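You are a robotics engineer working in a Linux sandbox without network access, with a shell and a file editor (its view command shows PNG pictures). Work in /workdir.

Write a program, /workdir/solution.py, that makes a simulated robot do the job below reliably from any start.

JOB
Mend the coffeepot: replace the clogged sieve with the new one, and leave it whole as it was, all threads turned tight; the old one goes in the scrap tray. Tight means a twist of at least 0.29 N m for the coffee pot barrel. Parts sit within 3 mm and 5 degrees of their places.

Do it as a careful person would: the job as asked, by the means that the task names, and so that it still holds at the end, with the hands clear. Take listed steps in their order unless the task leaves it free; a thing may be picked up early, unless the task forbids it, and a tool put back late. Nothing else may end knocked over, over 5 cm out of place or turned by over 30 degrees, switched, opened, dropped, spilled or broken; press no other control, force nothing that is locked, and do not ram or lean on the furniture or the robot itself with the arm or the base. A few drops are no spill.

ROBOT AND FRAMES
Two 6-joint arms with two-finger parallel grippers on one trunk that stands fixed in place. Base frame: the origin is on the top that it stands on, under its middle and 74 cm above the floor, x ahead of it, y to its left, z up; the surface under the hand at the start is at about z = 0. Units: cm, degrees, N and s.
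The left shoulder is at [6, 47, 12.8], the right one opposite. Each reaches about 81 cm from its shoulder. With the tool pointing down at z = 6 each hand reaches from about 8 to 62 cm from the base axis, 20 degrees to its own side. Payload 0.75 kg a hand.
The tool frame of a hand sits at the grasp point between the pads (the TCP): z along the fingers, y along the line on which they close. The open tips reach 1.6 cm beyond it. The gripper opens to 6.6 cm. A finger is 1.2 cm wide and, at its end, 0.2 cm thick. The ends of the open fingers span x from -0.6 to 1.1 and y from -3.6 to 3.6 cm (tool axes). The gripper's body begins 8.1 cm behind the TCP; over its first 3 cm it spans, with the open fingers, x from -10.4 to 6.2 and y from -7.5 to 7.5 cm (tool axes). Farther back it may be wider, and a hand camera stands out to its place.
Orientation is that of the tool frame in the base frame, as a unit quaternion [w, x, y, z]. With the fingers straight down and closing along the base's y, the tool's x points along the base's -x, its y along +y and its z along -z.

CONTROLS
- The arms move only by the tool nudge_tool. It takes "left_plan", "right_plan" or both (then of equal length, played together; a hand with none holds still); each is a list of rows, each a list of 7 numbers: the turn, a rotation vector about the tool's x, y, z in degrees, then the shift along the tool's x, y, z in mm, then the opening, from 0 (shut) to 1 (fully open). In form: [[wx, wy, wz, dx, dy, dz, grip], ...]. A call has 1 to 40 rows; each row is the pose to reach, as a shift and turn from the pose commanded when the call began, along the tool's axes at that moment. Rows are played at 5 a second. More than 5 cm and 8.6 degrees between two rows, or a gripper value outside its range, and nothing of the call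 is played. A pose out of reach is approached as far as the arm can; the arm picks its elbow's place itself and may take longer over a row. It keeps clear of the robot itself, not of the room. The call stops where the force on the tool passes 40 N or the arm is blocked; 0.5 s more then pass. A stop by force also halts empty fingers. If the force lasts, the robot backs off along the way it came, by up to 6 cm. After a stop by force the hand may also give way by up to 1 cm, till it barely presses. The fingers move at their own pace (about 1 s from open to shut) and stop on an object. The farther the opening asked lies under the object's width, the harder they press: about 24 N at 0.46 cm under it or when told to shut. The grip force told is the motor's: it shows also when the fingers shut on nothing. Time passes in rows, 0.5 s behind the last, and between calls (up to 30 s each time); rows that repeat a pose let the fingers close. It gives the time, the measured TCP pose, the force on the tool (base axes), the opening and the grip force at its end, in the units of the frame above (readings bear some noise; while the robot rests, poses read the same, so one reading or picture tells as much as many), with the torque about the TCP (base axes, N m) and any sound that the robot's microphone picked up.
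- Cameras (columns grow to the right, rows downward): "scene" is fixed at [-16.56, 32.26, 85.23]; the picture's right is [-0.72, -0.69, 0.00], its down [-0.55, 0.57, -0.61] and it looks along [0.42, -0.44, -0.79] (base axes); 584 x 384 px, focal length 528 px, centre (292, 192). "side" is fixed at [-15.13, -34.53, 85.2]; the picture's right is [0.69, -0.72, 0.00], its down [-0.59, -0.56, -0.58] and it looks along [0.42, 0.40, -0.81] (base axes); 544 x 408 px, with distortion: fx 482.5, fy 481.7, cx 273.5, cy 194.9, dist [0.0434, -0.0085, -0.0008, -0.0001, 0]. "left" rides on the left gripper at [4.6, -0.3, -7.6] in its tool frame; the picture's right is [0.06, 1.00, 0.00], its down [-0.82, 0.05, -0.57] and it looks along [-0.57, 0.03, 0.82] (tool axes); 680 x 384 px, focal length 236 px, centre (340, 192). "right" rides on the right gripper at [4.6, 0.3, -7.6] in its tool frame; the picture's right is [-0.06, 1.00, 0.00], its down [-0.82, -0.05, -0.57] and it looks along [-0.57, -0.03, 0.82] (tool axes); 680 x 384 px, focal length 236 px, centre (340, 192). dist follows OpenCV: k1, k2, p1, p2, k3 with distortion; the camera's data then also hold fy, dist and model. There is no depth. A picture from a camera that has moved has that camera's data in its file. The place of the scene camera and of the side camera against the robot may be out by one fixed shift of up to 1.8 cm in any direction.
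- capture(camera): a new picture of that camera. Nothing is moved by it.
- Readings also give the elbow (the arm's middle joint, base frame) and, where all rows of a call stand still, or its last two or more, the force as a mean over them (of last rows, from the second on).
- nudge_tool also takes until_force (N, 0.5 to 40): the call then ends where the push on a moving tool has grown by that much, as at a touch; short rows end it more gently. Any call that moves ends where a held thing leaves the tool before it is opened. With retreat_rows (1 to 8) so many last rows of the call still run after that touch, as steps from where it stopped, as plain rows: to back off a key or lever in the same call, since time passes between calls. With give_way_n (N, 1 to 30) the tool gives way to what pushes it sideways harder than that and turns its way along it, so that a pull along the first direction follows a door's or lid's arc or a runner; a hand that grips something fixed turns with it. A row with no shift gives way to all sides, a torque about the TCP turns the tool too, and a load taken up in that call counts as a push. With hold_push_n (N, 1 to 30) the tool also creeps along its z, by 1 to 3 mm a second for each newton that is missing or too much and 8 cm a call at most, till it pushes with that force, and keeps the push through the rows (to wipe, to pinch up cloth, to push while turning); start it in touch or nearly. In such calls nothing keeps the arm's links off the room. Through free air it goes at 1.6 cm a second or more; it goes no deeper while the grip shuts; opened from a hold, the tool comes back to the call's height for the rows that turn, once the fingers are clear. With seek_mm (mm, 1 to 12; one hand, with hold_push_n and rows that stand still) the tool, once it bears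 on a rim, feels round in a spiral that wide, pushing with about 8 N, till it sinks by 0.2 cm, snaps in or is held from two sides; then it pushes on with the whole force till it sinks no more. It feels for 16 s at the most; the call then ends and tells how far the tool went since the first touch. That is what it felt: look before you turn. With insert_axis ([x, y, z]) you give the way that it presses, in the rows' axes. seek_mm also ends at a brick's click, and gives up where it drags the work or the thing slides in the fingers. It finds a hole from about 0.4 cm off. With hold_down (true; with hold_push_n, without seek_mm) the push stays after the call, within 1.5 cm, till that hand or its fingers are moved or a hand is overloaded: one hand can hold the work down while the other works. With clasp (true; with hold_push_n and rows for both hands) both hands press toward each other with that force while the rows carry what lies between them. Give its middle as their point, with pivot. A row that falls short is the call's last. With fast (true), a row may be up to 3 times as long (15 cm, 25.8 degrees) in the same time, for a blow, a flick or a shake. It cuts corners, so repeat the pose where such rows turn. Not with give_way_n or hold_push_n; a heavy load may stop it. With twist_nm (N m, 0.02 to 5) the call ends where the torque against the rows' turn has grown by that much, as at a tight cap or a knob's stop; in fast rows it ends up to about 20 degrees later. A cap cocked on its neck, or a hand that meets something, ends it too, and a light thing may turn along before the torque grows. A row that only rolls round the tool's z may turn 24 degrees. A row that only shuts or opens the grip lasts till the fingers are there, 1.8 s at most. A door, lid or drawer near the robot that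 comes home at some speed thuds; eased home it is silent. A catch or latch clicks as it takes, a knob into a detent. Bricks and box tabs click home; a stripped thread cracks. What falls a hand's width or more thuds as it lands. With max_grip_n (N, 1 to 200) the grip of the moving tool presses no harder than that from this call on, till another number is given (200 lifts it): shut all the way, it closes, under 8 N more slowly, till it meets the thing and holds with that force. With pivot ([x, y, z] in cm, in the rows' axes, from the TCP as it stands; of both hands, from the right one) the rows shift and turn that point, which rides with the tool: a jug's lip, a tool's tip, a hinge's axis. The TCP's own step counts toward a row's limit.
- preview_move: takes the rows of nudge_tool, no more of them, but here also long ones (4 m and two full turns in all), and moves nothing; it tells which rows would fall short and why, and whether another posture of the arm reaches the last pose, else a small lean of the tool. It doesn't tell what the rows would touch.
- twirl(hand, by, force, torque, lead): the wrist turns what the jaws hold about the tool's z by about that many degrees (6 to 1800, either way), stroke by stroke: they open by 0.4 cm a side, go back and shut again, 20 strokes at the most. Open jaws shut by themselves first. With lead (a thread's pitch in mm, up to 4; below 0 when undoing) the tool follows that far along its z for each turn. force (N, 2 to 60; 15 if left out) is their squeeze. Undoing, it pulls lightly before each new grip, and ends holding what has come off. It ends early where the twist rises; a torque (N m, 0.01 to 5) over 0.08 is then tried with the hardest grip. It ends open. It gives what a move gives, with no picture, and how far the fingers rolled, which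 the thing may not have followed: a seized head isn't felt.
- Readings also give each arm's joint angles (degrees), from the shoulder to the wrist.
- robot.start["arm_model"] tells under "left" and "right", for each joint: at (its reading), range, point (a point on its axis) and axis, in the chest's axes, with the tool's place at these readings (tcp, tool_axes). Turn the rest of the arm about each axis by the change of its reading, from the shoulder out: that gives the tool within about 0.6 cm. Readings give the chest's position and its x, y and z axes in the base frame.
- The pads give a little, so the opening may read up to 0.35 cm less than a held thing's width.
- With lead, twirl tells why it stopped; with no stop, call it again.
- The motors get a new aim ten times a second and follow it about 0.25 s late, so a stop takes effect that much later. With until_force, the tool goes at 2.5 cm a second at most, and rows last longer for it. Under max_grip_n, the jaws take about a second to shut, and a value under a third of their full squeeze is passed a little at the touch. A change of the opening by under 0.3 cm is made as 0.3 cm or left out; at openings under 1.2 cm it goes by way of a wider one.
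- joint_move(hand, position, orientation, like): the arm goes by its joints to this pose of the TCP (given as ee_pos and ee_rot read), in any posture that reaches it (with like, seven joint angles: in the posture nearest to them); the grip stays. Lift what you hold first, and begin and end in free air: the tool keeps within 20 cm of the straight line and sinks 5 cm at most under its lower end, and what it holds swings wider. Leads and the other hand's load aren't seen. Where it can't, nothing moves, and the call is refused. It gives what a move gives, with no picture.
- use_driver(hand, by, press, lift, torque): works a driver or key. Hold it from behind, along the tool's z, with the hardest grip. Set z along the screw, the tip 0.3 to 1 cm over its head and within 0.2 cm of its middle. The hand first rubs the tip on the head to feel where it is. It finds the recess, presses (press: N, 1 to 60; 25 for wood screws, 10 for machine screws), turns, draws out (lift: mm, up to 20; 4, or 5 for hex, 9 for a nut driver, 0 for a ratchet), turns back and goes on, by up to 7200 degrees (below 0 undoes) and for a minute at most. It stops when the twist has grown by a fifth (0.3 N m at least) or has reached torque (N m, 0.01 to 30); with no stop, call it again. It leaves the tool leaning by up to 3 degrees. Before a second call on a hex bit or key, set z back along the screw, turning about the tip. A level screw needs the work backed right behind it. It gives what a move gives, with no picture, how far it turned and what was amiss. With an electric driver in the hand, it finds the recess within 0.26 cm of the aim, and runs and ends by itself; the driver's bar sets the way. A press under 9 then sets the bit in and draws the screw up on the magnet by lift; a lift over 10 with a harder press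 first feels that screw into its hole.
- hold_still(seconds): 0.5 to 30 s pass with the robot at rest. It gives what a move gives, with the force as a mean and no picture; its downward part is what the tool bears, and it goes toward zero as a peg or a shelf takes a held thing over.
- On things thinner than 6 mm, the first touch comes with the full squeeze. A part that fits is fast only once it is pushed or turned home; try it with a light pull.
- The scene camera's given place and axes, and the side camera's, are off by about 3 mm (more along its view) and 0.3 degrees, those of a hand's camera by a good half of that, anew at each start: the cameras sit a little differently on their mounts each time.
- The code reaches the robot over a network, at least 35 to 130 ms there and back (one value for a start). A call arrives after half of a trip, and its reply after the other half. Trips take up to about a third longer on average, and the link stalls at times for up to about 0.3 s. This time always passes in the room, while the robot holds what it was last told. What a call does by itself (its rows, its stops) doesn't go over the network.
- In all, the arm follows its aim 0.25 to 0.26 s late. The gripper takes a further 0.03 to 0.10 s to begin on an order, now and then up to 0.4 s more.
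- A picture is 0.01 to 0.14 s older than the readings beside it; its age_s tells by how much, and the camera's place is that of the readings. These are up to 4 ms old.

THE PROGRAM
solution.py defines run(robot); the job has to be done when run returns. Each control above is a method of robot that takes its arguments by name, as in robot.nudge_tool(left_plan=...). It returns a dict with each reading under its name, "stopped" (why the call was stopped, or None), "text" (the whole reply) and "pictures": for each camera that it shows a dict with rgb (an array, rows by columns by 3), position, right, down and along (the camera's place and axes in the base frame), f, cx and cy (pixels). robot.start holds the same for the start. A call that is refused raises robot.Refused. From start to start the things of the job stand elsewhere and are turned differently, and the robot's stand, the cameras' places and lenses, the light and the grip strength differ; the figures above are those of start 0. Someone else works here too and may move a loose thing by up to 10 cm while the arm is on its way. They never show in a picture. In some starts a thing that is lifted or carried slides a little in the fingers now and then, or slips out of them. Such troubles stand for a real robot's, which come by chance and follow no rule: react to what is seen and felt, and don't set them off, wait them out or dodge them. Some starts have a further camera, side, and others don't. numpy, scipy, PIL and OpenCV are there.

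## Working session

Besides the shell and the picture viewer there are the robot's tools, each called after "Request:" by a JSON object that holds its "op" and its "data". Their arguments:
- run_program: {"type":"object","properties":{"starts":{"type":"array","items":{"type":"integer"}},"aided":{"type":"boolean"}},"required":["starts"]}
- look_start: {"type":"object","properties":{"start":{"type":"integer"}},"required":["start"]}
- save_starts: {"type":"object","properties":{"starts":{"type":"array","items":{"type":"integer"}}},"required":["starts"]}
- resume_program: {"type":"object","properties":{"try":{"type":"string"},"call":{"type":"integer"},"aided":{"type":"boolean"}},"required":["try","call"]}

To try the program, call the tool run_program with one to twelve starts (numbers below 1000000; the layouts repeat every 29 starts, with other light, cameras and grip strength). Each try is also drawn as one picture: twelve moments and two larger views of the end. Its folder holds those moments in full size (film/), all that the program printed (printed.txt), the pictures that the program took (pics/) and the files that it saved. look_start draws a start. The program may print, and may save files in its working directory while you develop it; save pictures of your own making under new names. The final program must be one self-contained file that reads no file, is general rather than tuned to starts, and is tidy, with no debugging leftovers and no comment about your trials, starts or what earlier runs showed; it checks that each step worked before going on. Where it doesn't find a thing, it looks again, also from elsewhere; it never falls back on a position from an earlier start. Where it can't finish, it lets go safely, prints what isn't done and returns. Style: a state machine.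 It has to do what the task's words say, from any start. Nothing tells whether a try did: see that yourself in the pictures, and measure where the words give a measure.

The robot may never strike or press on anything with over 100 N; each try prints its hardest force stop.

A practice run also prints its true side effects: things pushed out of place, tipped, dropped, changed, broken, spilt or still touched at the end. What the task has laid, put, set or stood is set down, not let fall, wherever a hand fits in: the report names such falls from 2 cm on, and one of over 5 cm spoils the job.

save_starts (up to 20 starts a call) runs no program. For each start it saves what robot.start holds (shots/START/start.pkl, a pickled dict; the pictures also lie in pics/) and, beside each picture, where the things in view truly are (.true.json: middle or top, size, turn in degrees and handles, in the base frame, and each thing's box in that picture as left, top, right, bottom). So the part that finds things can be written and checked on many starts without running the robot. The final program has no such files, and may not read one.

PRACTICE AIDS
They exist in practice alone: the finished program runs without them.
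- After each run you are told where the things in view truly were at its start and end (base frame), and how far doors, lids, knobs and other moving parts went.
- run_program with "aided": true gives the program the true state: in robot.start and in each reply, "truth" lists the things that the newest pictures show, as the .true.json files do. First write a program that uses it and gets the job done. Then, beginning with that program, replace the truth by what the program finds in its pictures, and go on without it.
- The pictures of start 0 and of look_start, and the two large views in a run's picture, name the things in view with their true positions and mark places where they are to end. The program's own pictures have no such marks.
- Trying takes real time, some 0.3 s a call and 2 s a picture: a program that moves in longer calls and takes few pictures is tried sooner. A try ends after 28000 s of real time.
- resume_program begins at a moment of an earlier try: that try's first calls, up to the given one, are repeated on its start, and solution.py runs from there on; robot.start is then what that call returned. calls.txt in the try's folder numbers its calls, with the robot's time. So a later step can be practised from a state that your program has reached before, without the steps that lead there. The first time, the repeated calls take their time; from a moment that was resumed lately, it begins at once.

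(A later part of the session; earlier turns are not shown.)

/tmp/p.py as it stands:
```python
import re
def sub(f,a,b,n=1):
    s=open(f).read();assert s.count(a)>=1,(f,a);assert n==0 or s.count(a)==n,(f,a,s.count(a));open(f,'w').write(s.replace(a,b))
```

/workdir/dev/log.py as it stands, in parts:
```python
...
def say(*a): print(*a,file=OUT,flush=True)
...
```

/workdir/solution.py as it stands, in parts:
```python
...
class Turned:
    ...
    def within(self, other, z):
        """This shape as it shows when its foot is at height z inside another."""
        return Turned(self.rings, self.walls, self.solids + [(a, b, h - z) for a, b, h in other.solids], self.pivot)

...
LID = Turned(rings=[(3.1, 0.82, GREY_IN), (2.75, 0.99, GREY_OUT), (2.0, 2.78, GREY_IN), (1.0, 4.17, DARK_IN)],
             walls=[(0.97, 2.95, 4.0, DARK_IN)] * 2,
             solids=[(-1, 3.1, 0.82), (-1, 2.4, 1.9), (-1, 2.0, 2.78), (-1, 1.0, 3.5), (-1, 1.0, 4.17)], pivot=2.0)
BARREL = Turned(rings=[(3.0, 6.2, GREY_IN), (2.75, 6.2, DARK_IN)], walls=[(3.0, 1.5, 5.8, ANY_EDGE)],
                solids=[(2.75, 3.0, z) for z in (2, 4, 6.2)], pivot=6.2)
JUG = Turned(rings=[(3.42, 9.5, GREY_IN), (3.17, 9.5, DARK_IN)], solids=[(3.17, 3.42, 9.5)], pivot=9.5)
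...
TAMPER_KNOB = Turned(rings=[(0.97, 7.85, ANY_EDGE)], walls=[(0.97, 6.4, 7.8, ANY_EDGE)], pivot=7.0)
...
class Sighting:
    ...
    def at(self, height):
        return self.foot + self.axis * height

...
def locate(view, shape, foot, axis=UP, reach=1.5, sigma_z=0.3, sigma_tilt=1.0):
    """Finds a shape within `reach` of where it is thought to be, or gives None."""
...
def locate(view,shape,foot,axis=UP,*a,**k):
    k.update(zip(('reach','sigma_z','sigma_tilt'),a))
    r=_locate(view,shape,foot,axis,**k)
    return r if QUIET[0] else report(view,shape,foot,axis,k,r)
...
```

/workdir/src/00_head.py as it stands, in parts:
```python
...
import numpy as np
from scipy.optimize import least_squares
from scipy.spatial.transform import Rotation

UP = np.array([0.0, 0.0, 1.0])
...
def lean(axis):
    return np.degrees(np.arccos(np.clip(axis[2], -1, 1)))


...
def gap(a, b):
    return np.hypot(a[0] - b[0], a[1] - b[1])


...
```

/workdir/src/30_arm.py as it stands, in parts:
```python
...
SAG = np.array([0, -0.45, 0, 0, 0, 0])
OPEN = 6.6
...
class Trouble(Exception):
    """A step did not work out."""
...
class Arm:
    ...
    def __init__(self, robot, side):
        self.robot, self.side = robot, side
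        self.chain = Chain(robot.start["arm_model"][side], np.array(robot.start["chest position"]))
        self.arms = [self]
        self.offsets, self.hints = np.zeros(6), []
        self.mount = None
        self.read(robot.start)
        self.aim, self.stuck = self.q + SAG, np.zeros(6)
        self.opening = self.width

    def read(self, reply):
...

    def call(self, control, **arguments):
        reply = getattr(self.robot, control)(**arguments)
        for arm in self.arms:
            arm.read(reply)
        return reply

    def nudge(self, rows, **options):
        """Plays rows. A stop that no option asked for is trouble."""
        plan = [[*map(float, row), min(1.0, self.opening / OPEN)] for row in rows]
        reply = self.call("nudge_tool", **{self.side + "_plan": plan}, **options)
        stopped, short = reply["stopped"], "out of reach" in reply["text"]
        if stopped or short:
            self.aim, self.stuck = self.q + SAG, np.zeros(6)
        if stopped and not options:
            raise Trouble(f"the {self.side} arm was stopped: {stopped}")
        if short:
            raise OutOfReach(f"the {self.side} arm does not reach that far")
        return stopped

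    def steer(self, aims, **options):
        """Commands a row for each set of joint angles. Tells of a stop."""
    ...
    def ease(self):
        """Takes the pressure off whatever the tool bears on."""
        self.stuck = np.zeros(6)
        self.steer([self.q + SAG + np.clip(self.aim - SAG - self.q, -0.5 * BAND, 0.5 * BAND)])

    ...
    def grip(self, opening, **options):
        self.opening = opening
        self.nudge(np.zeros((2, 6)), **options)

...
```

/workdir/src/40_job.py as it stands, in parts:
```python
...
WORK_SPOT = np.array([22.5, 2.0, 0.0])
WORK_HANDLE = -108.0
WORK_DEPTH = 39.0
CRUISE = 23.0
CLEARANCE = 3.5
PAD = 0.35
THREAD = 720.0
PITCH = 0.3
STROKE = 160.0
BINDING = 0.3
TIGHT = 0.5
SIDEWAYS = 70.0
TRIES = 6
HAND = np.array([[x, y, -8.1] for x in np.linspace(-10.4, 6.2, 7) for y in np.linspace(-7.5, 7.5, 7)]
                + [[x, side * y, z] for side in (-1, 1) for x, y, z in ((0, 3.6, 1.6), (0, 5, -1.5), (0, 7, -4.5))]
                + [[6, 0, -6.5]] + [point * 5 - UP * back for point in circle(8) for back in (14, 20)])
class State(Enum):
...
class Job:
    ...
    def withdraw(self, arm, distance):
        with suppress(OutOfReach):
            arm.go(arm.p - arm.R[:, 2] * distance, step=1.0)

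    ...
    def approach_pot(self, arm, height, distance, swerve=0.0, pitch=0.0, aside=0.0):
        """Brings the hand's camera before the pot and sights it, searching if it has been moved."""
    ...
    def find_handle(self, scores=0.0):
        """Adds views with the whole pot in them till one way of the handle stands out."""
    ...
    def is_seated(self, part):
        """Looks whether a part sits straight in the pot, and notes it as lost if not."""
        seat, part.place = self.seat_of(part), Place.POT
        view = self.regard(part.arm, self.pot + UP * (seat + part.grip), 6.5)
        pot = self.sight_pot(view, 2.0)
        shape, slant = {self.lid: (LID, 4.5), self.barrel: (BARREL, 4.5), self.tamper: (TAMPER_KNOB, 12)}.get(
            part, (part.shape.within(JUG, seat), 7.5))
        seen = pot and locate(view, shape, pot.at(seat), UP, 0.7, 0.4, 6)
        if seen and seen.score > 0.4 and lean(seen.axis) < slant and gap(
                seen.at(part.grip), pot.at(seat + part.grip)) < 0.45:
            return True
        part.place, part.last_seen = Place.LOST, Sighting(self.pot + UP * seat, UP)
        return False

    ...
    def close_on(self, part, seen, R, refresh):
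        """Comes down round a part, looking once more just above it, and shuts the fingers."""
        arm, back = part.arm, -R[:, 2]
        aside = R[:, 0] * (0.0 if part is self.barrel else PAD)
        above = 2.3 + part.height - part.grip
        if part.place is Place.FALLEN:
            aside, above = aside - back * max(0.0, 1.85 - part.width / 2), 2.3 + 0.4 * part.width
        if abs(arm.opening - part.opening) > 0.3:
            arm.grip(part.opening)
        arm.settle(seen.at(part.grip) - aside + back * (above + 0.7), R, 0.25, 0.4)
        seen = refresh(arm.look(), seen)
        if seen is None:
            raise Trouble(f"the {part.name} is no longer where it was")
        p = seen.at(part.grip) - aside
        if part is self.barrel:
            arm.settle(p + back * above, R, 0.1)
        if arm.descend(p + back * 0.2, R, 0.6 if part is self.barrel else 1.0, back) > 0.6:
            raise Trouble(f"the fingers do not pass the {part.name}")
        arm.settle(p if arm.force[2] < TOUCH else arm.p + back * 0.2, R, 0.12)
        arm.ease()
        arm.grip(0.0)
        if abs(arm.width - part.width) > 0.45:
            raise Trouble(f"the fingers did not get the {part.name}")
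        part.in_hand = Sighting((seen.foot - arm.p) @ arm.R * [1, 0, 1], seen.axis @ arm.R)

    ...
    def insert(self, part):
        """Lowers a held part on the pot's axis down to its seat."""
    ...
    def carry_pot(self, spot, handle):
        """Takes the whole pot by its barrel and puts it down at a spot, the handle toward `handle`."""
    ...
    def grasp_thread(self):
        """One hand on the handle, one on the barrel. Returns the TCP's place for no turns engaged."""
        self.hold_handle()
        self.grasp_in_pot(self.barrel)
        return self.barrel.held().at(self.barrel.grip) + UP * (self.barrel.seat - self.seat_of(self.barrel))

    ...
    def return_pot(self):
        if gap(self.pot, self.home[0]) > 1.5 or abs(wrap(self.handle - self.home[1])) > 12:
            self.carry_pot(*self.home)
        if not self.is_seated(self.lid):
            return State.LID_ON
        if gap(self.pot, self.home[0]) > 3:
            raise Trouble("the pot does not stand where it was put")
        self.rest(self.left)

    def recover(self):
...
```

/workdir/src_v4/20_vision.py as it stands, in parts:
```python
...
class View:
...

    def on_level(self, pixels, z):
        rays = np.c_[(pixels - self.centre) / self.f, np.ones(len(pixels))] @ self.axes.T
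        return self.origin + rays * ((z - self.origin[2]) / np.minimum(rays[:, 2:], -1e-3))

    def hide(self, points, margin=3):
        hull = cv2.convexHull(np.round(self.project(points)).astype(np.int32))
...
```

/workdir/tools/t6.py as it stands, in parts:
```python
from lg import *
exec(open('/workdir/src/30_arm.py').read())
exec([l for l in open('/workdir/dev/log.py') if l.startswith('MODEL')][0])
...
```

```bash
cd /workdir && grep -h -B2 -A3 "out of reach" runs/051_start46/out.txt runs/051_start57/out.txt | cut -c1-270; grep -h -A5 "== is_seated" runs/051_start*/out.txt | grep -B1 -- "-> True" | grep fit | awk '{print $2, $(NF-6), $0}' | sed 's/.*fit \([A-Z_]*\) .* sc \([0-9.]*\) .*/\1 \2/' | sort | awk '{if(!($1 in m)){m[$1]=$2};n[$1]++} END{for(k in m)print k,m[k],n[k]}'
```

```text
417 r grip<release_handle 584s [23.08 -5.26  5.17] z [ 7.  47.7] q -41 -27 23 F [-3.2 -3.2 -0.9] Tz 0.04 w 3.6 0.0   
418 r go<withdraw 586s [ 22.26 -11.11   9.15] z [ 6.6 47.7] q -59 -26 37 F [ 4.3  7.5 -5.2] Tz 0.0 w 3.6 0.1   
419 r sweep<release_handle 588s [ 30.   -12.73  12.36] z [25.7 37.6] q -31 -1 12 F [ 1.5 -2.  -4.7] Tz 0.09 w 3.6 0.0   ["right hand out of reach, approached as far as the arm can: row 6 (row 6: the arm can't take that pose from this posture; short by 1.6 cm and 5.0 deg
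420 r sweep<release_handle 591s [ 20.12 -27.    25.13] z [-0.9 -1.4] q 1 97 -5 F [ 0.5  0.3 -6.8] Tz -0.06 w 3.6 0.1 {'position': [19.445416004874133, -27.13537958009489, 26.39854539404988], 'orientation': [-0.0034969024869446514, -0.49772500051298046, 0.867283249051639
#### STATE TAMPER_IN call 420
NEG tamper call 420
--
167 PIC r jug[22.2,1.9,4.8] y-105 t0 new[22.1,22.9,2.4] y-3 t0 tam[13.6,17.1,4.0] y-112 t0 lid[31.4,23.4,3.1] y-74 t0 bar[22.3,2.2,11.7] y-105 t0
    fit OPEN_POT [21.46  2.2  -0.33] ax [0.8 2.8] top [21.66  2.93 14.45] sc 0.66 d [-1.49  0.85 -0.35] 3.0
168 r sweep<hold_handle 224s [21.29 -9.2  12.33] z [16.9 41.5] q -25 1 19 F [-2.   2.6  4.5] Tz -0.11 w 6.6 0.0   ["right hand out of reach, approached as far as the arm can: row 7 (row 7: the arm can't take that pose from this posture; short by 1.9 cm and 5.0 degrees)"
169 r sweep<hold_handle 225s [18.57 -9.69 10.26] z [12.1 47.2] q -24 -17 17 F [-0.5  1.2  5.6] Tz -0.08 w 6.6 0.0 {'position': [18.200285622178754, -9.782314467304719, 10.05956799589142], 'orientation': [0.3817870263244471, -0.5531020022556901, 0.6789435663351654, 0.295
170 r grip<hold_handle 226s [18.59 -9.75 10.18] z [11.9 47.2] q -25 -18 18 F [ 0.  -0.2  5.5] Tz 0.01 w 3.6 0.1   
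171 r go<settle 228s [19.04 -7.67  7.41] z [11.7 46.5] q -20 -21 13 F [-1.6 -7.2  3.2] Tz -0.06 w 3.6 0.1   
LID 0.53 12
WITHIN 0.57 12
TAMPER_KNOB 0.50 12
BARREL 0.49 12
```

```bash
cd /workdir && cat > /tmp/e.py <<'EOF'
import sys;sys.path.insert(0,'/tmp')
from p import sub
J='src/40_job.py'
sub(J,'''        arm.ease()
        arm.grip(OPEN)
        self.withdraw(arm, 9)
''','''        slipped = arm.width < self.barrel.width - 0.5
        arm.ease()
        arm.grip(OPEN)
        self.withdraw(arm, 9)
        if slipped:
            self.find_handle()
            raise Trouble("the pot slipped out of the fingers")
''')
sub(J,'''            self.carry_pot(*self.home)
        if not self.is_seated(self.lid):
            return State.LID_ON
        if gap(self.pot, self.home[0]) > 3:
            raise Trouble("the pot does not stand where it was put")
''','''            self.carry_pot(*self.home)
        self.approach_pot(self.left, self.lid.seat + self.lid.grip, 6.5)
        if gap(self.pot, self.home[0]) > 3:
            raise Trouble("the pot does not stand where it was put")
        if not self.is_seated(self.lid):
            return State.LID_ON
''')
EOF
python3 /tmp/e.py; cat > dev/e18.py <<'EOF'
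def undo(s,part):
    s.grasp_thread();arm=s.left;t=[];q=[]
    for _ in range(22):
        arm.steer([arm.aim+[0,0,0,0,0,1.0]]*3);t.append(arm.twist);q.append(arm.q[5])
    say('UNDO',np.array(t),np.array(q).round(1))
    raise SystemError('end')
Job.put_in=undo
EOF
./rs 051_start55; ./rs 051_start49; W=150 ./o 051_start55 '1,/== turn_up_to/d;/STATE TAMPER/,$d' | cut -c1-120 | head -14
```

```text
{0: 'SURVEY', 56: 'FETCH_POT', 76: 'FIND_SIEVE', 83: 'LID_OFF', 117: 'TAMPER_OUT', 155: 'BARREL_OFF', 221: 'SCRAP_SIEVE', 262: 'SIEVE_IN', 309: 'BARREL_ON', 360: 'TIGHTEN', 428: 'TAMPER_IN', 486: 'LID_ON', 505: 'LID_ON', 515: 'LID_ON', 561: 'RETURN_POT'}
{0: 'SURVEY', 54: 'FETCH_POT', 77: 'FIND_SIEVE', 84: 'LID_OFF', 118: 'TAMPER_OUT', 155: 'BARREL_OFF', 224: 'SCRAP_SIEVE', 268: 'SIEVE_IN', 324: 'BARREL_ON', 366: 'TIGHTEN', 430: 'TAMPER_IN', 487: 'LID_ON', 533: 'RETURN_POT'}
409 l turn_up_to<g 569s [23.11  2.21 13.78] z [-0.2  0.5] q -0 85 -90 F [-2.   5.6 -0.3] Tz 0.16 w 5.92 28.8   
410 l turn_up_to<g 570s [23.12  2.21 13.78] z [-0.2  0.5] q -0 85 -91 F [-2.5  6.3 -0.5] Tz 0.29 w 5.92 28.6   
411 l turn_up_to<g 572s [23.15  2.21 13.78] z [-0.1  0.5] q -0 85 -92 F [-2.1  5.7  0.3] Tz 0.35 w 5.92 28.2   
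412 l turn_up_to<g 573s [23.22  2.18 13.79] z [-0.3  0.4] q 0 85 -94 F [-3.2  6.3  0.6] Tz 0.39 w 5.92 29.0   
413 l turn_up_to<g 575s [23.24  2.19 13.79] z [-0.2  0.4] q 0 85 -95 F [ 0.5 -0.6  0.1] Tz 0.45 w 5.92 28.8   
414 l turn_up_to<g 576s [23.24  2.19 13.79] z [-0.2  0.4] q 0 85 -96 F [ 0.5 -0.7  1. ] Tz 0.44 w 5.92 29.0   
415 l turn_up_to<g 578s [23.25  2.19 13.8 ] z [-0.2  0.4] q 0 85 -98 F [-1.1  2.6  0.1] Tz 0.44 w 5.92 28.9   
416 l turn_up_to<g 579s [23.24  2.19 13.81] z [-0.2  0.4] q 0 85 -100 F [-1.3  4.3  1.3] Tz 0.38 w 5.9 28.1   
417 l turn_up_to<g 580s [23.25  2.18 13.82] z [-0.2  0.4] q -0 85 -101 F [-0.6  3.1  0.1] Tz 0.32 w 5.88 28.5   
418 l turn_up_to<g 582s [23.29  2.22 13.84] z [-0.1  0.5] q -0 85 -103 F [ 0.7  0.2 -0.2] Tz 0.2 w 5.85 27.1   
419 l turn_up_to<g 583s [23.31  2.22 13.84] z [-0.1  0.5] q -0 85 -104 F [0.2 4.7 0.1] Tz 0.3 w 5.83 26.3   
420 l turn_up_to<g 584s [23.28  2.22 13.83] z [-0.2  0.4] q -0 85 -105 F [-0.4  4.2 -0.5] Tz 0.4 w 5.83 26.7   
421 l turn_up_to<g 586s [23.28  2.21 13.83] z [-0.2  0.5] q -0 86 -107 F [-1.1  4.1 -0.4] Tz 0.44 w 5.81 26.3   
422 l turn_up_to<g 587s [23.29  2.2  13.83] z [-0.1  0.5] q -0 86 -108 F [-2.5  3.7 -0.7] Tz 0.5 w 5.81 26.2   
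```

```bash
cd /workdir && ./rs 051_start55 428 && ./mk log main state e18
```

```text
TAMPER_IN
```

Request:
{"op": "resume_program", "data": {"try": "051_start55", "call": 428, "aided": true}}

```text
start 55: the program ran to its end; ended at 666 s after 53 calls; force stops 0; side effects: pasado barrel is still touched; pasado jug is still touched; picture: runs/052_start55/film.png
truly, at the start (base frame, cm): coffee pot jug middle [14.6, 3.8, 4.8], turned -92.0 degrees; new sieve middle [20.4, 18.0, 2.4], turned -148.0 degrees; coffee pot lid middle [14.6, 4.1, 16.5], turned -92.0 degrees; coffee pot barrel middle [14.6, 4.1, 11.7], turned -92.0 degrees; pasado scrap top [25.0, -16.6, 0.4], turned -96.0 degrees; coffee pot leaflet middle [48.9, -5.8, 13.3], turned -98.0 degrees; scrap tray middle [25.0, -16.6, 0.9], turned -96.0 degrees; coffee pot board middle [23.5, 26.6, 0.4], turned -72.0 degrees; blue school t-shirt middle [45.0, 47.4, 3.2], its own corners (two of the hem, then the upper outer ends) [[37.1, 46.9, 0.1], [44.3, 47.8, 0.1], [50.0, 37.6, 0.1], [39.5, 55.1, 0.1]], the middle of its top edge [53.4, 45.2, 0.5], 20% lying open
truly, at the end (base frame, cm): coffee pot jug middle [22.9, 2.0, 4.8], turned -95.0 degrees; new sieve middle [23.0, 2.3, 9.9], turned -155.0 degrees; coffee tamper middle [33.4, 14.9, 4.0], turned -76.0 degrees; coffee pot lid middle [28.5, 23.2, 3.1], turned -72.0 degrees; coffee pot barrel middle [22.9, 2.3, 11.7], turned -123.0 degrees; clogged sieve middle [25.0, -16.4, 2.0], turned -108.0 degrees; pasado scrap top [25.0, -16.6, 0.4], turned -96.0 degrees; scrap tray middle [25.0, -16.6, 0.9], turned -96.0 degrees; coffee pot leaflet middle [48.9, -5.8, 13.3], turned -98.0 degrees; coffee pot board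 middle [23.5, 26.6, 0.4], turned -72.0 degrees
truly, parts that move: dial turns from 0 (shut) to 355 (open) degrees: 0 at the start, 0 to 0 on the way, 0 at the end
```

```bash
cd /workdir && grep -h UNDO runs/052_start55/out.txt; for r in 048 051; do for d in runs/${r}_start*; do echo -n "$(basename $d): "; grep "turn_up_to<" $d/out.txt | sed 's/.*Tz \([-0-9.]*\) w.*/\1/' | tr '\n' ' '; echo; done; done
```

```text
UNDO [-0.2  -0.3  -0.29 -0.06 -0.19 -0.19 -0.31 -0.41 -0.4  -0.36 -0.33 -0.25 -0.27 -0.15 -0.12 -0.07 -0.05 -0.05 -0.05 -0.09 -0.09 -0.07] [-1.5 -0.5  0.2  2.   2.8  3.4  4.1  4.8  5.6  7.   8.2  9.3 10.4 11.8 12.8 13.9 14.8 15.9 17.1 18.3 18.7 20. ]
048_start27: 0.17 0.28 0.36 0.44 0.46 0.43 0.51 
048_start35: 0.24 0.39 0.44 0.41 0.43 0.48 0.46 0.59 
048_start36: 0.18 0.36 0.39 0.49 0.53 
048_start37: 0.19 0.27 0.38 0.42 0.47 0.48 0.55 
048_start38: 0.24 0.3 0.35 0.38 0.2 0.4 0.44 0.52 
048_start39: 0.2 0.29 0.38 0.46 0.45 0.52 
048_start40: 0.35 0.37 0.48 0.56 
048_start41: 0.2 0.33 0.37 0.39 0.35 0.32 0.15 0.17 0.36 0.41 0.46 0.48 0.44 0.47 0.54 
048_start42: 0.26 0.31 0.34 0.36 0.43 0.48 0.54 
048_start43: 0.23 0.29 0.36 0.45 0.58 
048_start44: 0.2 0.29 0.33 0.37 0.4 0.46 0.55 
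048_start45: 0.25 0.28 0.42 0.35 0.42 0.55 
051_start46: 0.19 0.24 0.2 0.22 0.26 0.41 0.43 0.5 0.42 0.45 0.49 0.63 
051_start47: 0.29 0.36 0.43 0.53 
051_start48: 0.11 0.3 0.35 0.44 0.46 0.45 0.5 0.55 
051_start49: 0.19 0.21 0.29 0.34 0.43 0.45 0.52 
051_start50: 0.17 0.34 0.34 0.44 0.48 0.57 
051_start51: 0.16 0.26 0.31 0.4 0.39 0.45 0.49 0.58 
051_start52: 0.27 0.29 0.28 0.35 0.35 0.3 0.45 0.48 0.48 0.56 
051_start53: 0.23 0.32 0.38 0.4 0.49 0.5 0.52 
051_start54: 0.12 0.27 0.34 0.45 0.48 0.63 
051_start55: 0.16 0.29 0.35 0.39 0.45 0.44 0.44 0.38 0.32 0.2 0.3 0.4 0.44 0.5 
051_start56: 0.16 0.28 0.34 0.43 0.54 
051_start57: 0.29 0.24 0.34 0.37 0.47 0.49 0.61 
```

```bash
cd /workdir && cat > /tmp/e.py <<'EOF'
import sys;sys.path.insert(0,'/tmp')
from p import sub
J='src/40_job.py';A='src/30_arm.py';H='src/00_head.py'
sub(J,'''        shape, slant = {self.lid: (LID, 4.5), self.barrel: (BARREL, 4.5), self.tamper: (TAMPER_KNOB, 12)}.get(
            part, (part.shape.within(JUG, seat), 7.5))
        seen = pot and locate(view, shape, pot.at(seat), UP, 0.7, 0.4, 6)
        if seen and seen.score > 0.4 and lean(seen.axis) < slant and gap(
                seen.at(part.grip), pot.at(seat + part.grip)) < 0.45:
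            return True
''','''        looks = {self.lid: (LID, 4.5), self.barrel: (BARREL, 4.5), self.tamper: (TAMPER_KNOB, 12)}
        shape, slant = looks.get(part, (part.shape.within(JUG, seat), 7.5))
        seen = pot and locate(view, shape, pot.at(seat), UP, 0.7, 0.4, 6)
        centred = seen and gap(seen.at(part.grip), pot.at(seat + part.grip)) < 0.45
        if centred and seen.score > 0.4 and lean(seen.axis) < slant:
            return True
''')
sub(A,'''        self.read(robot.start)
        self.aim, self.stuck = self.q + SAG, np.zeros(6)
''','''        self.read(robot.start)
        self.reset_aim()
''')
sub(A,'''        if stopped or short:
            self.aim, self.stuck = self.q + SAG, np.zeros(6)
''','''        if stopped or short:
            self.reset_aim()
''')
sub(A,'''            self.aim, self.stuck = self.q + SAG, np.zeros(6)
            if stopped:''','''            self.reset_aim()
            if stopped:''')
sub(A,'''    def call(self, control, **arguments):''','''    def reset_aim(self):
        self.aim, self.stuck = self.q + SAG, np.zeros(6)

    def call(self, control, **arguments):''')
s=open(H).read()
if not s.startswith('"""'):
    open(H,'w').write('''"""Replaces the clogged sieve of a coffeepot.

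A state machine takes the pot apart, swaps the sieve and builds the pot up again. The hand cameras
find each part by fitting its outline; the right hand holds the handle while the left turns the barrel.
Units are cm, degrees, N and N m, in the base frame unless said otherwise.
"""

'''+s)
sub(J,'''WORK_HANDLE = -108.0
WORK_DEPTH = 39.0
CRUISE = 23.0
CLEARANCE = 3.5
PAD = 0.35
THREAD = 720.0
PITCH = 0.3
STROKE = 160.0
BINDING = 0.3
TIGHT = 0.5
SIDEWAYS = 70.0
TRIES = 6
HAND =''','''WORK_HANDLE = -108.0
WORK_DEPTH = 39.0   # how far ahead the table is open to the hands
CRUISE = 23.0       # the height at which a hand passes over the pot
CLEARANCE = 3.5     # the room under a carried part
PAD = 0.35          # from the TCP to the middle of the pads, along the tool's x
THREAD = 720.0      # the barrel's turn from loose to tight
PITCH = 0.3         # its travel in one turn
STROKE = 160.0      # the wrist's roll to either side
BINDING = 0.3       # a twist that means a crossed thread when it comes early
TIGHT = 0.5         # the twist to reach, with a margin for the wrist's friction
SIDEWAYS = 70.0     # the hand's pitch when it holds an upright part from the side
TRIES = 6           # how often a state is entered before giving up
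# Points on the outside of a hand and its wrist, in the tool frame.
HAND =''')
EOF
python3 /tmp/e.py && ./mk && cat > /tmp/chk.py <<'EOF'
import ast,re,collections
s=open('/workdir/solution.py').read();t=ast.parse(s)
words=collections.Counter(re.findall(r'[A-Za-z_]\w*',s))
names=set()
for n in ast.walk(t):
    if isinstance(n,(ast.FunctionDef,ast.ClassDef)): names.add(n.name)
    if isinstance(n,ast.Name) and isinstance(n.ctx,ast.Store): names.add(n.id)
    if isinstance(n,ast.Attribute) and isinstance(n.ctx,ast.Store): names.add(n.attr)
    if isinstance(n,(ast.Import,ast.ImportFrom)): names|={a.asname or a.name for a in n.names}
print('used once:',[n for n in names if words[n]<2])
for f in ast.walk(t):
    if isinstance(f,ast.FunctionDef):
        st={n.id for n in ast.walk(f) if isinstance(n,ast.Name) and isinstance(n.ctx,ast.Store)}|{a.arg for a in f.args.args}
        ld={n.id for n in ast.walk(f) if isinstance(n,ast.Name) and isinstance(n.ctx,ast.Load)}
        u=st-ld-{'_','self'}
        if u: print(f.name,u)
print('long',[(i+1,len(l)) for i,l in enumerate(s.split('\n')) if len(l)>120],len(s.split('\n')),'lines')
print([l.strip() for l in s.split('\n') if re.search(r'open\(|truth|pickle|print\(',l)])
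EOF
python3 /tmp/chk.py; grep -n "#" solution.py | grep -v "# ---" | cut -c1-150
```

```text
used once: ['on_level', 'run', 'least_squares']
outline {'foot', 'axis'}
outline {'axis'}
long [] 1584 lines
['print(f"While trying to {state.value}: {trouble}.")', 'print(f"While trying to let go: {trouble}.")', 'print("Not done:", "; ".join(rest.value for rest in ORDER[ORDER.index(state):-1]))']
91:# Kinds of edge, going outward: weights on the step in brightness, in greyness and on their sizes.
92:# Level metal mirrors the grey ceiling, upright metal the wooden table; knobs are black.
495:# Friction lets each joint trail its aim by this much either way; the shoulder also sags (degrees).
772:# Both hands reach the pot from above at this spot, and the right one its handle.
775:WORK_DEPTH = 39.0   # how far ahead the table is open to the hands
776:CRUISE = 23.0       # the height at which a hand passes over the pot
777:CLEARANCE = 3.5     # the room under a carried part
778:PAD = 0.35          # from the TCP to the middle of the pads, along the tool's x
779:THREAD = 720.0      # the barrel's turn from loose to tight
780:PITCH = 0.3         # its travel in one turn
781:STROKE = 160.0      # the wrist's roll to either side
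782:BINDING = 0.3       # a twist that means a crossed thread when it comes early
783:TIGHT = 0.5         # the twist to reach, with a margin for the wrist's friction
784:SIDEWAYS = 70.0     # the hand's pitch when it holds an upright part from the side
785:TRIES = 6           # how often a state is entered before giving up
786:# Points on the outside of a hand and its wrist, in the tool frame.
```

```bash
cd /workdir && cat > /tmp/e.py <<'EOF'
import sys;sys.path.insert(0,'/tmp')
from p import sub
sub('src/00_head.py','from scipy.optimize import least_squares\n','')
sub('src/20_vision.py','''    def on_level(self, pixels, z):
        rays = np.c_[(pixels - self.centre) / self.f, np.ones(len(pixels))] @ self.axes.T
        return self.origin + rays * ((z - self.origin[2]) / np.minimum(rays[:, 2:], -1e-3))

''','')
EOF
python3 /tmp/e.py && ./mk && python3 /tmp/chk.py | head -1 && rm -rf src_v5 && cp -r src src_v5; md5sum solution.py
```

```text
used once: ['run']
a3a2e9b6cffa17e180e58d9da7450ee6  solution.py
```

Request:
{"op": "run_program", "data": {"starts": [100,101,102,103,104,105,106,107,108,109,110,111]}}

```text
start 100: the program ran to its end; ended at 789 s after 572 calls; force stops 0; side effects: none; picture: runs/053_start100/film.png
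truly, at the start (base frame, cm): coffee pot jug middle [35.5, 1.5, 4.8], turned -88.0 degrees; new sieve middle [26.8, 22.7, 2.4], turned -125.0 degrees; coffee pot lid middle [35.5, 1.8, 16.5], turned -88.0 degrees; coffee pot barrel middle [35.5, 1.8, 11.7], turned -88.0 degrees; pasado scrap top [23.6, -22.1, 0.4], turned -104.0 degrees; coffee pot board middle [28.4, 24.9, 0.4], turned -72.0 degrees; scrap tray middle [23.6, -22.1, 0.9], turned -104.0 degrees; coffee pot leaflet middle [54.1, -0.1, 13.3], turned -96.0 degrees; blue school t-shirt middle [50.0, 42.4, 3.2], its own corners (two of the hem, then the upper outer ends) [[42.1, 41.9, 0.1], [49.3, 42.8, 0.1], [54.9, 32.6, 0.1], [44.5, 50.1, 0.1]], the middle of its top edge [58.4, 40.2, 0.5], 20% lying open
truly, at the end (base frame, cm): coffee pot jug middle [35.5, 1.4, 4.8], turned -92.0 degrees; new sieve middle [35.6, 1.7, 9.8], turned -140.0 degrees; coffee pot lid middle [35.4, 1.7, 16.5], turned -75.0 degrees; coffee pot barrel middle [35.5, 1.6, 11.7], turned 170.0 degrees; clogged sieve middle [23.7, -21.9, 2.0], turned -114.0 degrees; pasado scrap top [23.7, -22.1, 0.4], turned -104.0 degrees; scrap tray middle [23.7, -22.1, 0.9], turned -104.0 degrees; coffee pot board middle [28.4, 24.9, 0.4], turned -72.0 degrees; blue school t-shirt middle [50.0, 42.4, 3.2], its own corners (two of the hem, then the upper outer ends) [[42.1, 41.9, 0.1], [49.3, 42.8, 0.1], [54.9, 32.6, 0.1], [44.5, 50.1, 0.1]], the middle of its top edge [58.4, 40.2, 0.5], 20% lying open
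truly, parts that move: dial turns from 0 (shut) to 355 (open) degrees: 0 at the start, 0 to 0 on the way, 0 at the end
While trying to take the lid off: the fingers did not get the lid.

start 101: the program ran to its end; ended at 741 s after 538 calls; force stops 0; side effects: none; picture: runs/053_start101/film.png
truly, at the start (base frame, cm): coffee pot jug middle [22.1, -4.1, 4.8], turned -123.0 degrees; new sieve middle [32.3, 18.9, 2.4], turned 115.0 degrees; coffee pot lid middle [22.2, -3.9, 16.5], turned -123.0 degrees; coffee pot barrel middle [22.2, -3.9, 11.7], turned -123.0 degrees; pasado scrap top [23.4, -23.5, 0.4], turned -86.0 degrees; scrap tray middle [23.4, -23.5, 0.9], turned -86.0 degrees; coffee pot leaflet middle [50.5, -2.9, 13.3], turned -89.0 degrees; coffee pot board middle [27.0, 21.8, 0.4], turned -79.0 degrees
truly, at the end (base frame, cm): coffee pot jug middle [21.8, -4.5, 4.8], turned -126.0 degrees; new sieve middle [21.8, -4.3, 9.8], turned 54.0 degrees; coffee pot lid middle [21.9, -4.4, 16.5], turned -152.0 degrees; coffee pot barrel middle [21.9, -4.3, 11.7], turned 149.0 degrees; clogged sieve middle [23.5, -23.4, 2.0], turned -138.0 degrees; pasado scrap top [23.4, -23.5, 0.4], turned -86.0 degrees; coffee pot board middle [27.0, 21.7, 0.4], turned -79.0 degrees; scrap tray middle [23.4, -23.5, 0.9], turned -86.0 degrees; blue school t-shirt middle [50.0, 42.4, 3.2], its own corners (two of the hem, then the upper outer ends) [[42.1, 41.9, 0.1], [49.3, 42.8, 0.1], [54.9, 32.6, 0.1], [44.5, 50.1, 0.1]], the middle of its top edge [58.4, 40.2, 0.5], 20% lying open; coffee pot leaflet middle [50.5, -2.9, 13.3], turned -89.0 degrees

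start 102: the program ran to its end; ended at 718 s after 532 calls; force stops 0; side effects: none; picture: runs/053_start102/film.png
truly, at the start (base frame, cm): coffee pot jug middle [25.5, -1.7, 4.8], turned -25.0 degrees; new sieve middle [21.2, 15.8, 2.4], turned -111.0 degrees; coffee pot lid middle [25.2, -1.6, 16.5], turned -25.0 degrees; coffee pot barrel middle [25.2, -1.6, 11.7], turned -25.0 degrees; pasado scrap top [22.7, -21.4, 0.4], turned -113.0 degrees; coffee pot leaflet middle [49.3, -9.9, 13.3], turned -93.0 degrees; scrap tray middle [22.7, -21.4, 0.9], turned -113.0 degrees; coffee pot board middle [26.5, 21.5, 0.4], turned -83.0 degrees
truly, at the end (base frame, cm): coffee pot jug middle [25.7, -2.4, 4.8], turned -28.0 degrees; new sieve middle [25.5, -2.3, 9.8], turned -21.0 degrees; coffee pot lid middle [25.4, -2.2, 16.5], turned -78.0 degrees; coffee pot barrel middle [25.5, -2.3, 11.7], turned -156.0 degrees; clogged sieve middle [22.9, -21.2, 2.0], turned -110.0 degrees; pasado scrap top [22.7, -21.4, 0.4], turned -113.0 degrees; coffee pot board middle [26.5, 21.5, 0.4], turned -83.0 degrees; scrap tray middle [22.7, -21.4, 0.9], turned -113.0 degrees; coffee pot leaflet middle [49.3, -9.9, 13.3], turned -93.0 degrees; blue school t-shirt middle [50.0, 42.4, 3.2], its own corners (two of the hem, then the upper outer ends) [[42.1, 41.9, 0.1], [49.3, 42.8, 0.1], [54.9, 32.6, 0.1], [44.5, 50.1, 0.1]], the middle of its top edge [58.4, 40.2, 0.5], 20% lying open

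start 103: the program ran to its end; ended at 724 s after 546 calls; force stops 0; side effects: none; picture: runs/053_start103/film.png
truly, at the start (base frame, cm): coffee pot jug middle [19.4, 3.1, 4.8], turned -67.0 degrees; new sieve middle [22.5, 22.9, 2.4], turned -167.0 degrees; coffee pot lid middle [19.2, 3.3, 16.5], turned -67.0 degrees; coffee pot barrel middle [19.2, 3.3, 11.7], turned -67.0 degrees; pasado scrap top [20.2, -19.9, 0.4], turned -88.0 degrees; coffee pot leaflet middle [49.5, 11.2, 13.3], turned -104.0 degrees; scrap tray middle [20.2, -19.9, 0.9], turned -88.0 degrees; coffee pot board middle [22.5, 31.3, 0.4], turned -85.0 degrees; blue school t-shirt middle [45.0, 47.4, 3.2], its own corners (two of the hem, then the upper outer ends) [[37.1, 47.0, 0.1], [44.3, 47.8, 0.1], [49.9, 37.6, 0.1], [39.5, 55.1, 0.1]], the middle of its top edge [53.4, 45.2, 0.5], 20% lying open
truly, at the end (base frame, cm): coffee pot jug middle [18.9, 3.0, 4.8], turned -64.0 degrees; new sieve middle [18.8, 3.3, 9.8], turned -177.0 degrees; coffee pot lid middle [18.8, 3.3, 16.5], turned -67.0 degrees; coffee pot barrel middle [18.8, 3.3, 11.7], turned -100.0 degrees; clogged sieve middle [20.3, -19.6, 2.0], turned -105.0 degrees; pasado scrap top [20.2, -19.9, 0.4], turned -88.0 degrees; coffee pot board middle [22.5, 31.3, 0.4], turned -85.0 degrees; scrap tray middle [20.2, -19.9, 0.9], turned -88.0 degrees; coffee pot leaflet middle [49.5, 11.2, 13.3], turned -104.0 degrees; blue school t-shirt middle [45.0, 47.4, 3.2], its own corners (two of the hem, then the upper outer ends) [[37.1, 47.0, 0.1], [44.3, 47.8, 0.1], [49.9, 37.6, 0.1], [39.5, 55.1, 0.1]], the middle of its top edge [53.4, 45.2, 0.5], 20% lying open
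While trying to put the lid on: the lid does not go in.

start 104: the program ran to its end; ended at 739 s after 507 calls; force stops 0; side effects: none; picture: runs/053_start104/film.png
truly, at the start (base frame, cm): coffee pot jug middle [31.9, -4.4, 4.8], turned -57.0 degrees; new sieve middle [19.7, 17.1, 2.3], turned 118.0 degrees; coffee pot lid middle [31.7, -4.2, 16.5], turned -57.0 degrees; coffee pot barrel middle [31.7, -4.2, 11.7], turned -57.0 degrees; pasado scrap top [23.7, -23.5, 0.4], turned -61.0 degrees; scrap tray middle [23.7, -23.5, 0.9], turned -61.0 degrees; coffee pot leaflet middle [52.1, 6.5, 13.3], turned -90.0 degrees; coffee pot board middle [29.2, 24.6, 0.4], turned -99.0 degrees
truly, at the end (base frame, cm): coffee pot jug middle [31.9, -4.9, 4.8], turned -58.0 degrees; new sieve middle [31.7, -4.7, 9.8], turned 96.0 degrees; coffee pot lid middle [31.7, -4.6, 16.5], turned -57.0 degrees; coffee pot barrel middle [31.8, -4.6, 11.7], turned -180.0 degrees; clogged sieve middle [24.1, -23.4, 2.0], turned -116.0 degrees; pasado scrap top [23.7, -23.5, 0.4], turned -61.0 degrees; scrap tray middle [23.7, -23.5, 0.9], turned -61.0 degrees; coffee pot board middle [29.2, 24.6, 0.4], turned -100.0 degrees; blue school t-shirt middle [50.0, 42.4, 3.2], its own corners (two of the hem, then the upper outer ends) [[42.1, 41.9, 0.1], [49.3, 42.8, 0.1], [54.9, 32.6, 0.1], [44.5, 50.1, 0.1]], the middle of its top edge [58.4, 40.2, 0.5], 20% lying open; coffee pot leaflet middle [52.1, 6.5, 13.3], turned -90.0 degrees

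start 105: the program ran to its end; ended at 698 s after 528 calls; force stops 0; side effects: none; picture: runs/053_start105/film.png
truly, at the start (base frame, cm): coffee pot jug middle [35.1, -0.1, 4.8], turned -112.0 degrees; new sieve middle [20.4, 17.5, 2.2], turned 104.0 degrees; coffee pot lid middle [35.2, 0.2, 16.5], turned -112.0 degrees; coffee pot barrel middle [35.2, 0.2, 11.7], turned -112.0 degrees; pasado scrap top [24.8, -20.9, 0.4], turned -114.0 degrees; coffee pot board middle [29.7, 25.3, 0.4], turned -88.0 degrees; scrap tray middle [24.8, -20.9, 0.9], turned -114.0 degrees; coffee pot leaflet middle [55.0, -3.2, 13.3], turned -91.0 degrees
truly, at the end (base frame, cm): coffee pot jug middle [35.1, 0.1, 4.8], turned -107.0 degrees; new sieve middle [35.1, 0.3, 9.8], turned 73.0 degrees; coffee pot lid middle [35.2, 0.3, 16.5], turned -104.0 degrees; coffee pot barrel middle [35.2, 0.3, 11.7], turned 165.0 degrees; clogged sieve middle [25.0, -21.0, 2.0], turned -137.0 degrees; pasado scrap top [24.8, -20.9, 0.4], turned -115.0 degrees; scrap tray middle [24.8, -20.9, 0.9], turned -115.0 degrees; coffee pot board middle [29.7, 25.3, 0.4], turned -88.0 degrees; blue school t-shirt middle [50.0, 42.4, 3.2], its own corners (two of the hem, then the upper outer ends) [[42.1, 41.9, 0.1], [49.3, 42.8, 0.1], [54.9, 32.6, 0.1], [44.5, 50.1, 0.1]], the middle of its top edge [58.4, 40.2, 0.5], 20% lying open
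truly, parts that move: dial turns from 0 (shut) to 355 (open) degrees: 0 at the start, 0 to 0 on the way, 0 at the end

start 106: the program ran to its end; ended at 720 s after 538 calls; force stops 0; side effects: none; picture: runs/053_start106/film.png
truly, at the start (base frame, cm): coffee pot jug middle [23.7, -1.2, 4.8], turned -68.0 degrees; new sieve middle [37.6, 24.0, 2.4], turned 76.0 degrees; coffee pot lid middle [23.6, -0.9, 16.5], turned -68.0 degrees; coffee pot barrel middle [23.6, -0.9, 11.7], turned -68.0 degrees; pasado scrap top [22.9, -21.8, 0.4], turned -88.0 degrees; scrap tray middle [22.9, -21.8, 0.9], turned -88.0 degrees; coffee pot leaflet middle [52.5, -7.1, 13.3], turned -94.0 degrees; coffee pot board middle [29.4, 22.7, 0.4], turned -92.0 degrees
truly, at the end (base frame, cm): coffee pot jug middle [23.5, -1.5, 4.8], turned -72.0 degrees; new sieve middle [23.4, -1.3, 9.8], turned 121.0 degrees; coffee pot lid middle [23.4, -1.3, 16.5], turned -43.0 degrees; coffee pot barrel middle [23.4, -1.3, 11.7], turned -162.0 degrees; clogged sieve middle [23.3, -21.9, 2.0], turned -109.0 degrees; pasado scrap top [22.9, -21.7, 0.4], turned -88.0 degrees; scrap tray middle [22.9, -21.7, 0.9], turned -88.0 degrees; coffee pot board middle [29.5, 22.7, 0.4], turned -92.0 degrees; blue school t-shirt middle [50.0, 42.4, 3.2], its own corners (two of the hem, then the upper outer ends) [[42.1, 41.9, 0.1], [49.3, 42.8, 0.1], [54.9, 32.6, 0.1], [44.5, 50.1, 0.1]], the middle of its top edge [58.4, 40.2, 0.5], 20% lying open; coffee pot leaflet middle [52.5, -7.1, 13.3], turned -94.0 degrees

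start 107: the program ran to its end; ended at 731 s after 522 calls; force stops 0; side effects: none; picture: runs/053_start107/film.png
truly, at the start (base frame, cm): coffee pot jug middle [29.5, -1.8, 4.8], turned -116.0 degrees; new sieve middle [37.5, 22.9, 2.4], turned 62.0 degrees; coffee pot lid middle [29.7, -1.6, 16.5], turned -116.0 degrees; coffee pot barrel middle [29.7, -1.6, 11.7], turned -116.0 degrees; pasado scrap top [29.5, -23.9, 0.4], turned -96.0 degrees; coffee pot leaflet middle [50.9, -11.6, 13.3], turned -92.0 degrees; scrap tray middle [29.5, -23.9, 0.9], turned -96.0 degrees; coffee pot board middle [29.7, 22.2, 0.4], turned -89.0 degrees
truly, at the end (base frame, cm): coffee pot jug middle [29.3, -2.4, 4.8], turned -123.0 degrees; new sieve middle [29.4, -2.2, 9.8], turned 84.0 degrees; coffee pot lid middle [29.4, -2.1, 16.5], turned -121.0 degrees; coffee pot barrel middle [29.4, -2.1, 11.7], turned 148.0 degrees; clogged sieve middle [29.5, -24.0, 2.0], turned -147.0 degrees; pasado scrap top [29.5, -23.9, 0.4], turned -96.0 degrees; scrap tray middle [29.5, -23.9, 0.9], turned -96.0 degrees; coffee pot board middle [29.7, 22.2, 0.4], turned -89.0 degrees; coffee pot leaflet middle [50.9, -11.6, 13.3], turned -92.0 degrees; blue school t-shirt middle [50.0, 42.4, 3.2], its own corners (two of the hem, then the upper outer ends) [[42.1, 41.9, 0.1], [49.3, 42.8, 0.1], [54.9, 32.6, 0.1], [44.5, 50.1, 0.1]], the middle of its top edge [58.4, 40.2, 0.5], 20% lying open

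start 108: the program ran to its end; ended at 728 s after 508 calls; force stops 0; side effects: none; picture: runs/053_start108/film.png
truly, at the start (base frame, cm): coffee pot jug middle [33.3, -5.3, 4.8], turned -130.0 degrees; new sieve middle [23.4, 25.0, 2.4], turned -145.0 degrees; coffee pot lid middle [33.5, -5.1, 16.5], turned -130.0 degrees; coffee pot barrel middle [33.5, -5.1, 11.7], turned -130.0 degrees; pasado scrap top [25.8, -24.3, 0.4], turned -103.0 degrees; scrap tray middle [25.8, -24.3, 0.9], turned -103.0 degrees; coffee pot board middle [24.2, 25.2, 0.4], turned -71.0 degrees; coffee pot leaflet middle [54.1, -5.0, 13.3], turned -90.0 degrees
truly, at the end (base frame, cm): coffee pot jug middle [33.4, -5.7, 4.8], turned -133.0 degrees; new sieve middle [33.7, -5.6, 9.8], turned 179.0 degrees; coffee pot lid middle [33.7, -5.5, 16.5], turned 174.0 degrees; coffee pot barrel middle [33.6, -5.5, 11.7], turned -158.0 degrees; clogged sieve middle [26.0, -24.0, 2.0], turned -139.0 degrees; pasado scrap top [25.8, -24.3, 0.4], turned -103.0 degrees; coffee pot board middle [24.2, 25.2, 0.4], turned -71.0 degrees; scrap tray middle [25.8, -24.3, 0.9], turned -103.0 degrees; blue school t-shirt middle [50.0, 42.4, 3.2], its own corners (two of the hem, then the upper outer ends) [[42.1, 41.9, 0.1], [49.3, 42.8, 0.1], [54.9, 32.6, 0.1], [44.5, 50.1, 0.1]], the middle of its top edge [58.4, 40.2, 0.5], 20% lying open; coffee pot leaflet middle [54.1, -5.0, 13.3], turned -90.0 degrees

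start 109: the program ran to its end; ended at 703 s after 533 calls; force stops 0; side effects: none; picture: runs/053_start109/film.png
truly, at the start (base frame, cm): coffee pot jug middle [26.6, 0.8, 4.8], turned -121.0 degrees; new sieve middle [33.5, 20.3, 2.4], turned -141.0 degrees; coffee pot lid middle [26.7, 1.0, 16.5], turned -121.0 degrees; coffee pot barrel middle [26.7, 1.0, 11.7], turned -121.0 degrees; pasado scrap top [27.5, -20.7, 0.4], turned -91.0 degrees; coffee pot board middle [29.7, 23.9, 0.4], turned -90.0 degrees; scrap tray middle [27.5, -20.7, 0.9], turned -91.0 degrees; coffee pot leaflet middle [52.9, 3.3, 13.3], turned -93.0 degrees; blue school t-shirt middle [50.0, 42.4, 3.2], its own corners (two of the hem, then the upper outer ends) [[42.1, 41.9, 0.1], [49.3, 42.8, 0.1], [54.9, 32.6, 0.1], [44.5, 50.1, 0.1]], the middle of its top edge [58.4, 40.2, 0.5], 20% lying open
truly, at the end (base frame, cm): coffee pot jug middle [26.2, 0.9, 4.8], turned -128.0 degrees; new sieve middle [26.4, 1.0, 9.8], turned -148.0 degrees; coffee pot lid middle [26.4, 1.2, 16.5], turned -123.0 degrees; coffee pot barrel middle [26.4, 1.1, 11.7], turned 133.0 degrees; clogged sieve middle [27.4, -20.7, 2.0], turned -140.0 degrees; pasado scrap top [27.6, -20.7, 0.4], turned -91.0 degrees; coffee pot board middle [29.7, 23.9, 0.4], turned -90.0 degrees; scrap tray middle [27.6, -20.7, 0.9], turned -91.0 degrees; blue school t-shirt middle [50.0, 42.4, 3.2], its own corners (two of the hem, then the upper outer ends) [[42.1, 41.9, 0.1], [49.3, 42.8, 0.1], [54.9, 32.6, 0.1], [44.5, 50.1, 0.1]], the middle of its top edge [58.4, 40.2, 0.5], 20% lying open; coffee pot leaflet middle [52.9, 3.3, 13.3], turned -93.0 degrees

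start 110: the program ran to its end; ended at 763 s after 575 calls; force stops 0; side effects: none; picture: runs/053_start110/film.png
truly, at the start (base frame, cm): coffee pot jug middle [31.6, -0.8, 4.8], turned -145.0 degrees; new sieve middle [21.4, 18.9, 2.4], turned 175.0 degrees; coffee pot lid middle [31.8, -0.7, 16.5], turned -145.0 degrees; coffee pot barrel middle [31.8, -0.7, 11.7], turned -145.0 degrees; pasado scrap top [25.9, -22.7, 0.4], turned -115.0 degrees; scrap tray middle [25.9, -22.7, 0.9], turned -115.0 degrees; coffee pot board middle [26.9, 25.7, 0.4], turned -83.0 degrees; coffee pot leaflet middle [52.7, 6.2, 13.3], turned -91.0 degrees
truly, at the end (base frame, cm): coffee pot jug middle [31.3, -0.7, 4.8], turned -145.0 degrees; new sieve middle [31.6, -0.6, 9.8], turned 154.0 degrees; coffee pot lid middle [31.6, -0.6, 16.5], turned -146.0 degrees; coffee pot barrel middle [31.6, -0.6, 11.7], turned 119.0 degrees; clogged sieve middle [26.1, -22.4, 2.0], turned -137.0 degrees; pasado scrap top [25.9, -22.7, 0.4], turned -115.0 degrees; coffee pot board middle [27.1, 25.4, 0.4], turned -83.0 degrees; scrap tray middle [25.9, -22.7, 0.9], turned -115.0 degrees; blue school t-shirt middle [50.0, 42.4, 3.2], its own corners (two of the hem, then the upper outer ends) [[42.1, 41.9, 0.1], [49.3, 42.8, 0.1], [54.9, 32.6, 0.1], [44.5, 50.1, 0.1]], the middle of its top edge [58.4, 40.2, 0.5], 20% lying open; coffee pot leaflet middle [52.7, 6.2, 13.3], turned -91.0 degrees
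While trying to set the barrel on: the barrel is no longer where it was.
While trying to set the barrel on: the barrel is no longer where it was.

start 111: the program ran to its end; ended at 1804 s after 1174 calls; force stops 0; side effects: none; picture: runs/053_start111/film.png
truly, at the start (base frame, cm): coffee pot jug middle [15.3, 7.4, 4.8], turned -99.0 degrees; new sieve middle [25.6, 22.1, 2.4], turned -168.0 degrees; coffee pot lid middle [15.4, 7.7, 16.5], turned -99.0 degrees; coffee pot barrel middle [15.4, 7.7, 11.7], turned -99.0 degrees; pasado scrap top [23.3, -18.3, 0.4], turned -64.0 degrees; blue school t-shirt middle [45.0, 47.4, 3.2], its own corners (two of the hem, then the upper outer ends) [[37.1, 47.0, 0.1], [44.3, 47.8, 0.1], [49.9, 37.6, 0.1], [39.5, 55.1, 0.1]], the middle of its top edge [53.4, 45.2, 0.5], 20% lying open; coffee pot board middle [24.4, 27.8, 0.4], turned -92.0 degrees; coffee pot leaflet middle [48.1, -1.4, 13.3], turned -95.0 degrees; scrap tray middle [23.3, -18.3, 0.9], turned -64.0 degrees
truly, at the end (base frame, cm): coffee pot jug middle [15.5, 6.8, 4.8], turned -103.0 degrees; new sieve middle [15.6, 7.0, 9.8], turned -174.0 degrees; coffee pot lid middle [15.5, 7.1, 16.5], turned -157.0 degrees; coffee pot barrel middle [15.5, 7.1, 11.7], turned -120.0 degrees; clogged sieve middle [23.4, -18.2, 2.0], turned -109.0 degrees; pasado scrap top [23.3, -18.3, 0.4], turned -64.0 degrees; coffee pot board middle [24.5, 27.2, 0.4], turned -92.0 degrees; scrap tray middle [23.3, -18.3, 0.9], turned -64.0 degrees; blue school t-shirt middle [45.0, 47.4, 3.2], its own corners (two of the hem, then the upper outer ends) [[37.1, 47.0, 0.1], [44.3, 47.8, 0.1], [49.9, 37.6, 0.1], [39.5, 55.1, 0.1]], the middle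 of its top edge [53.4, 45.2, 0.5], 20% lying open; coffee pot leaflet middle [48.1, -1.4, 13.3], turned -95.0 degrees
truly, parts that move: dial turns from 0 (shut) to 355 (open) degrees: 0 at the start, 0 to 0 on the way, 0 at the end
While trying to unscrew the barrel: the left arm was stopped: stopped in row 6 (left hand): the held thing left the tool; the commanded pose is now the measured one.
While trying to set the barrel on: the left arm was stopped: stopped in row 4 (left hand): the held thing left the tool; the commanded pose is now the measured one.
While trying to turn the barrel tight: the barrel is no longer where it was.
While trying to set the barrel on: the barrel is no longer where it was.
```

```bash
cd /workdir; ls runs/053_start100/pics | tail -4; cat > tools/tam.py <<'EOF'
import sys,glob,cv2,numpy as np
ims=[]
for d in sorted(glob.glob(f'/workdir/runs/{sys.argv[1]}_start*')):
    fs=sorted(glob.glob(d+'/pics/*_left.png'),key=lambda f:int(f.split('/')[-1].split('_')[0]))
    k=10+2*open(d+'/printed.txt').read().count('the lid does not go in')
    im=cv2.imread(fs[-k])[30:330,190:490];im=((im/255)**.7*255).astype(np.uint8)
    cv2.putText(im,d.split('_')[-1],(4,16),0,.6,(0,255,255));ims.append(im)
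while len(ims)%4: ims.append(ims[0]*0)
cv2.imwrite('/tmp/a.png',np.vstack([np.hstack(ims[i:i+4]) for i in range(0,len(ims),4)]))
EOF
python3 tools/tam.py 053
```

```text
620_left.json
620_left.png
624_left.json
624_left.png
```

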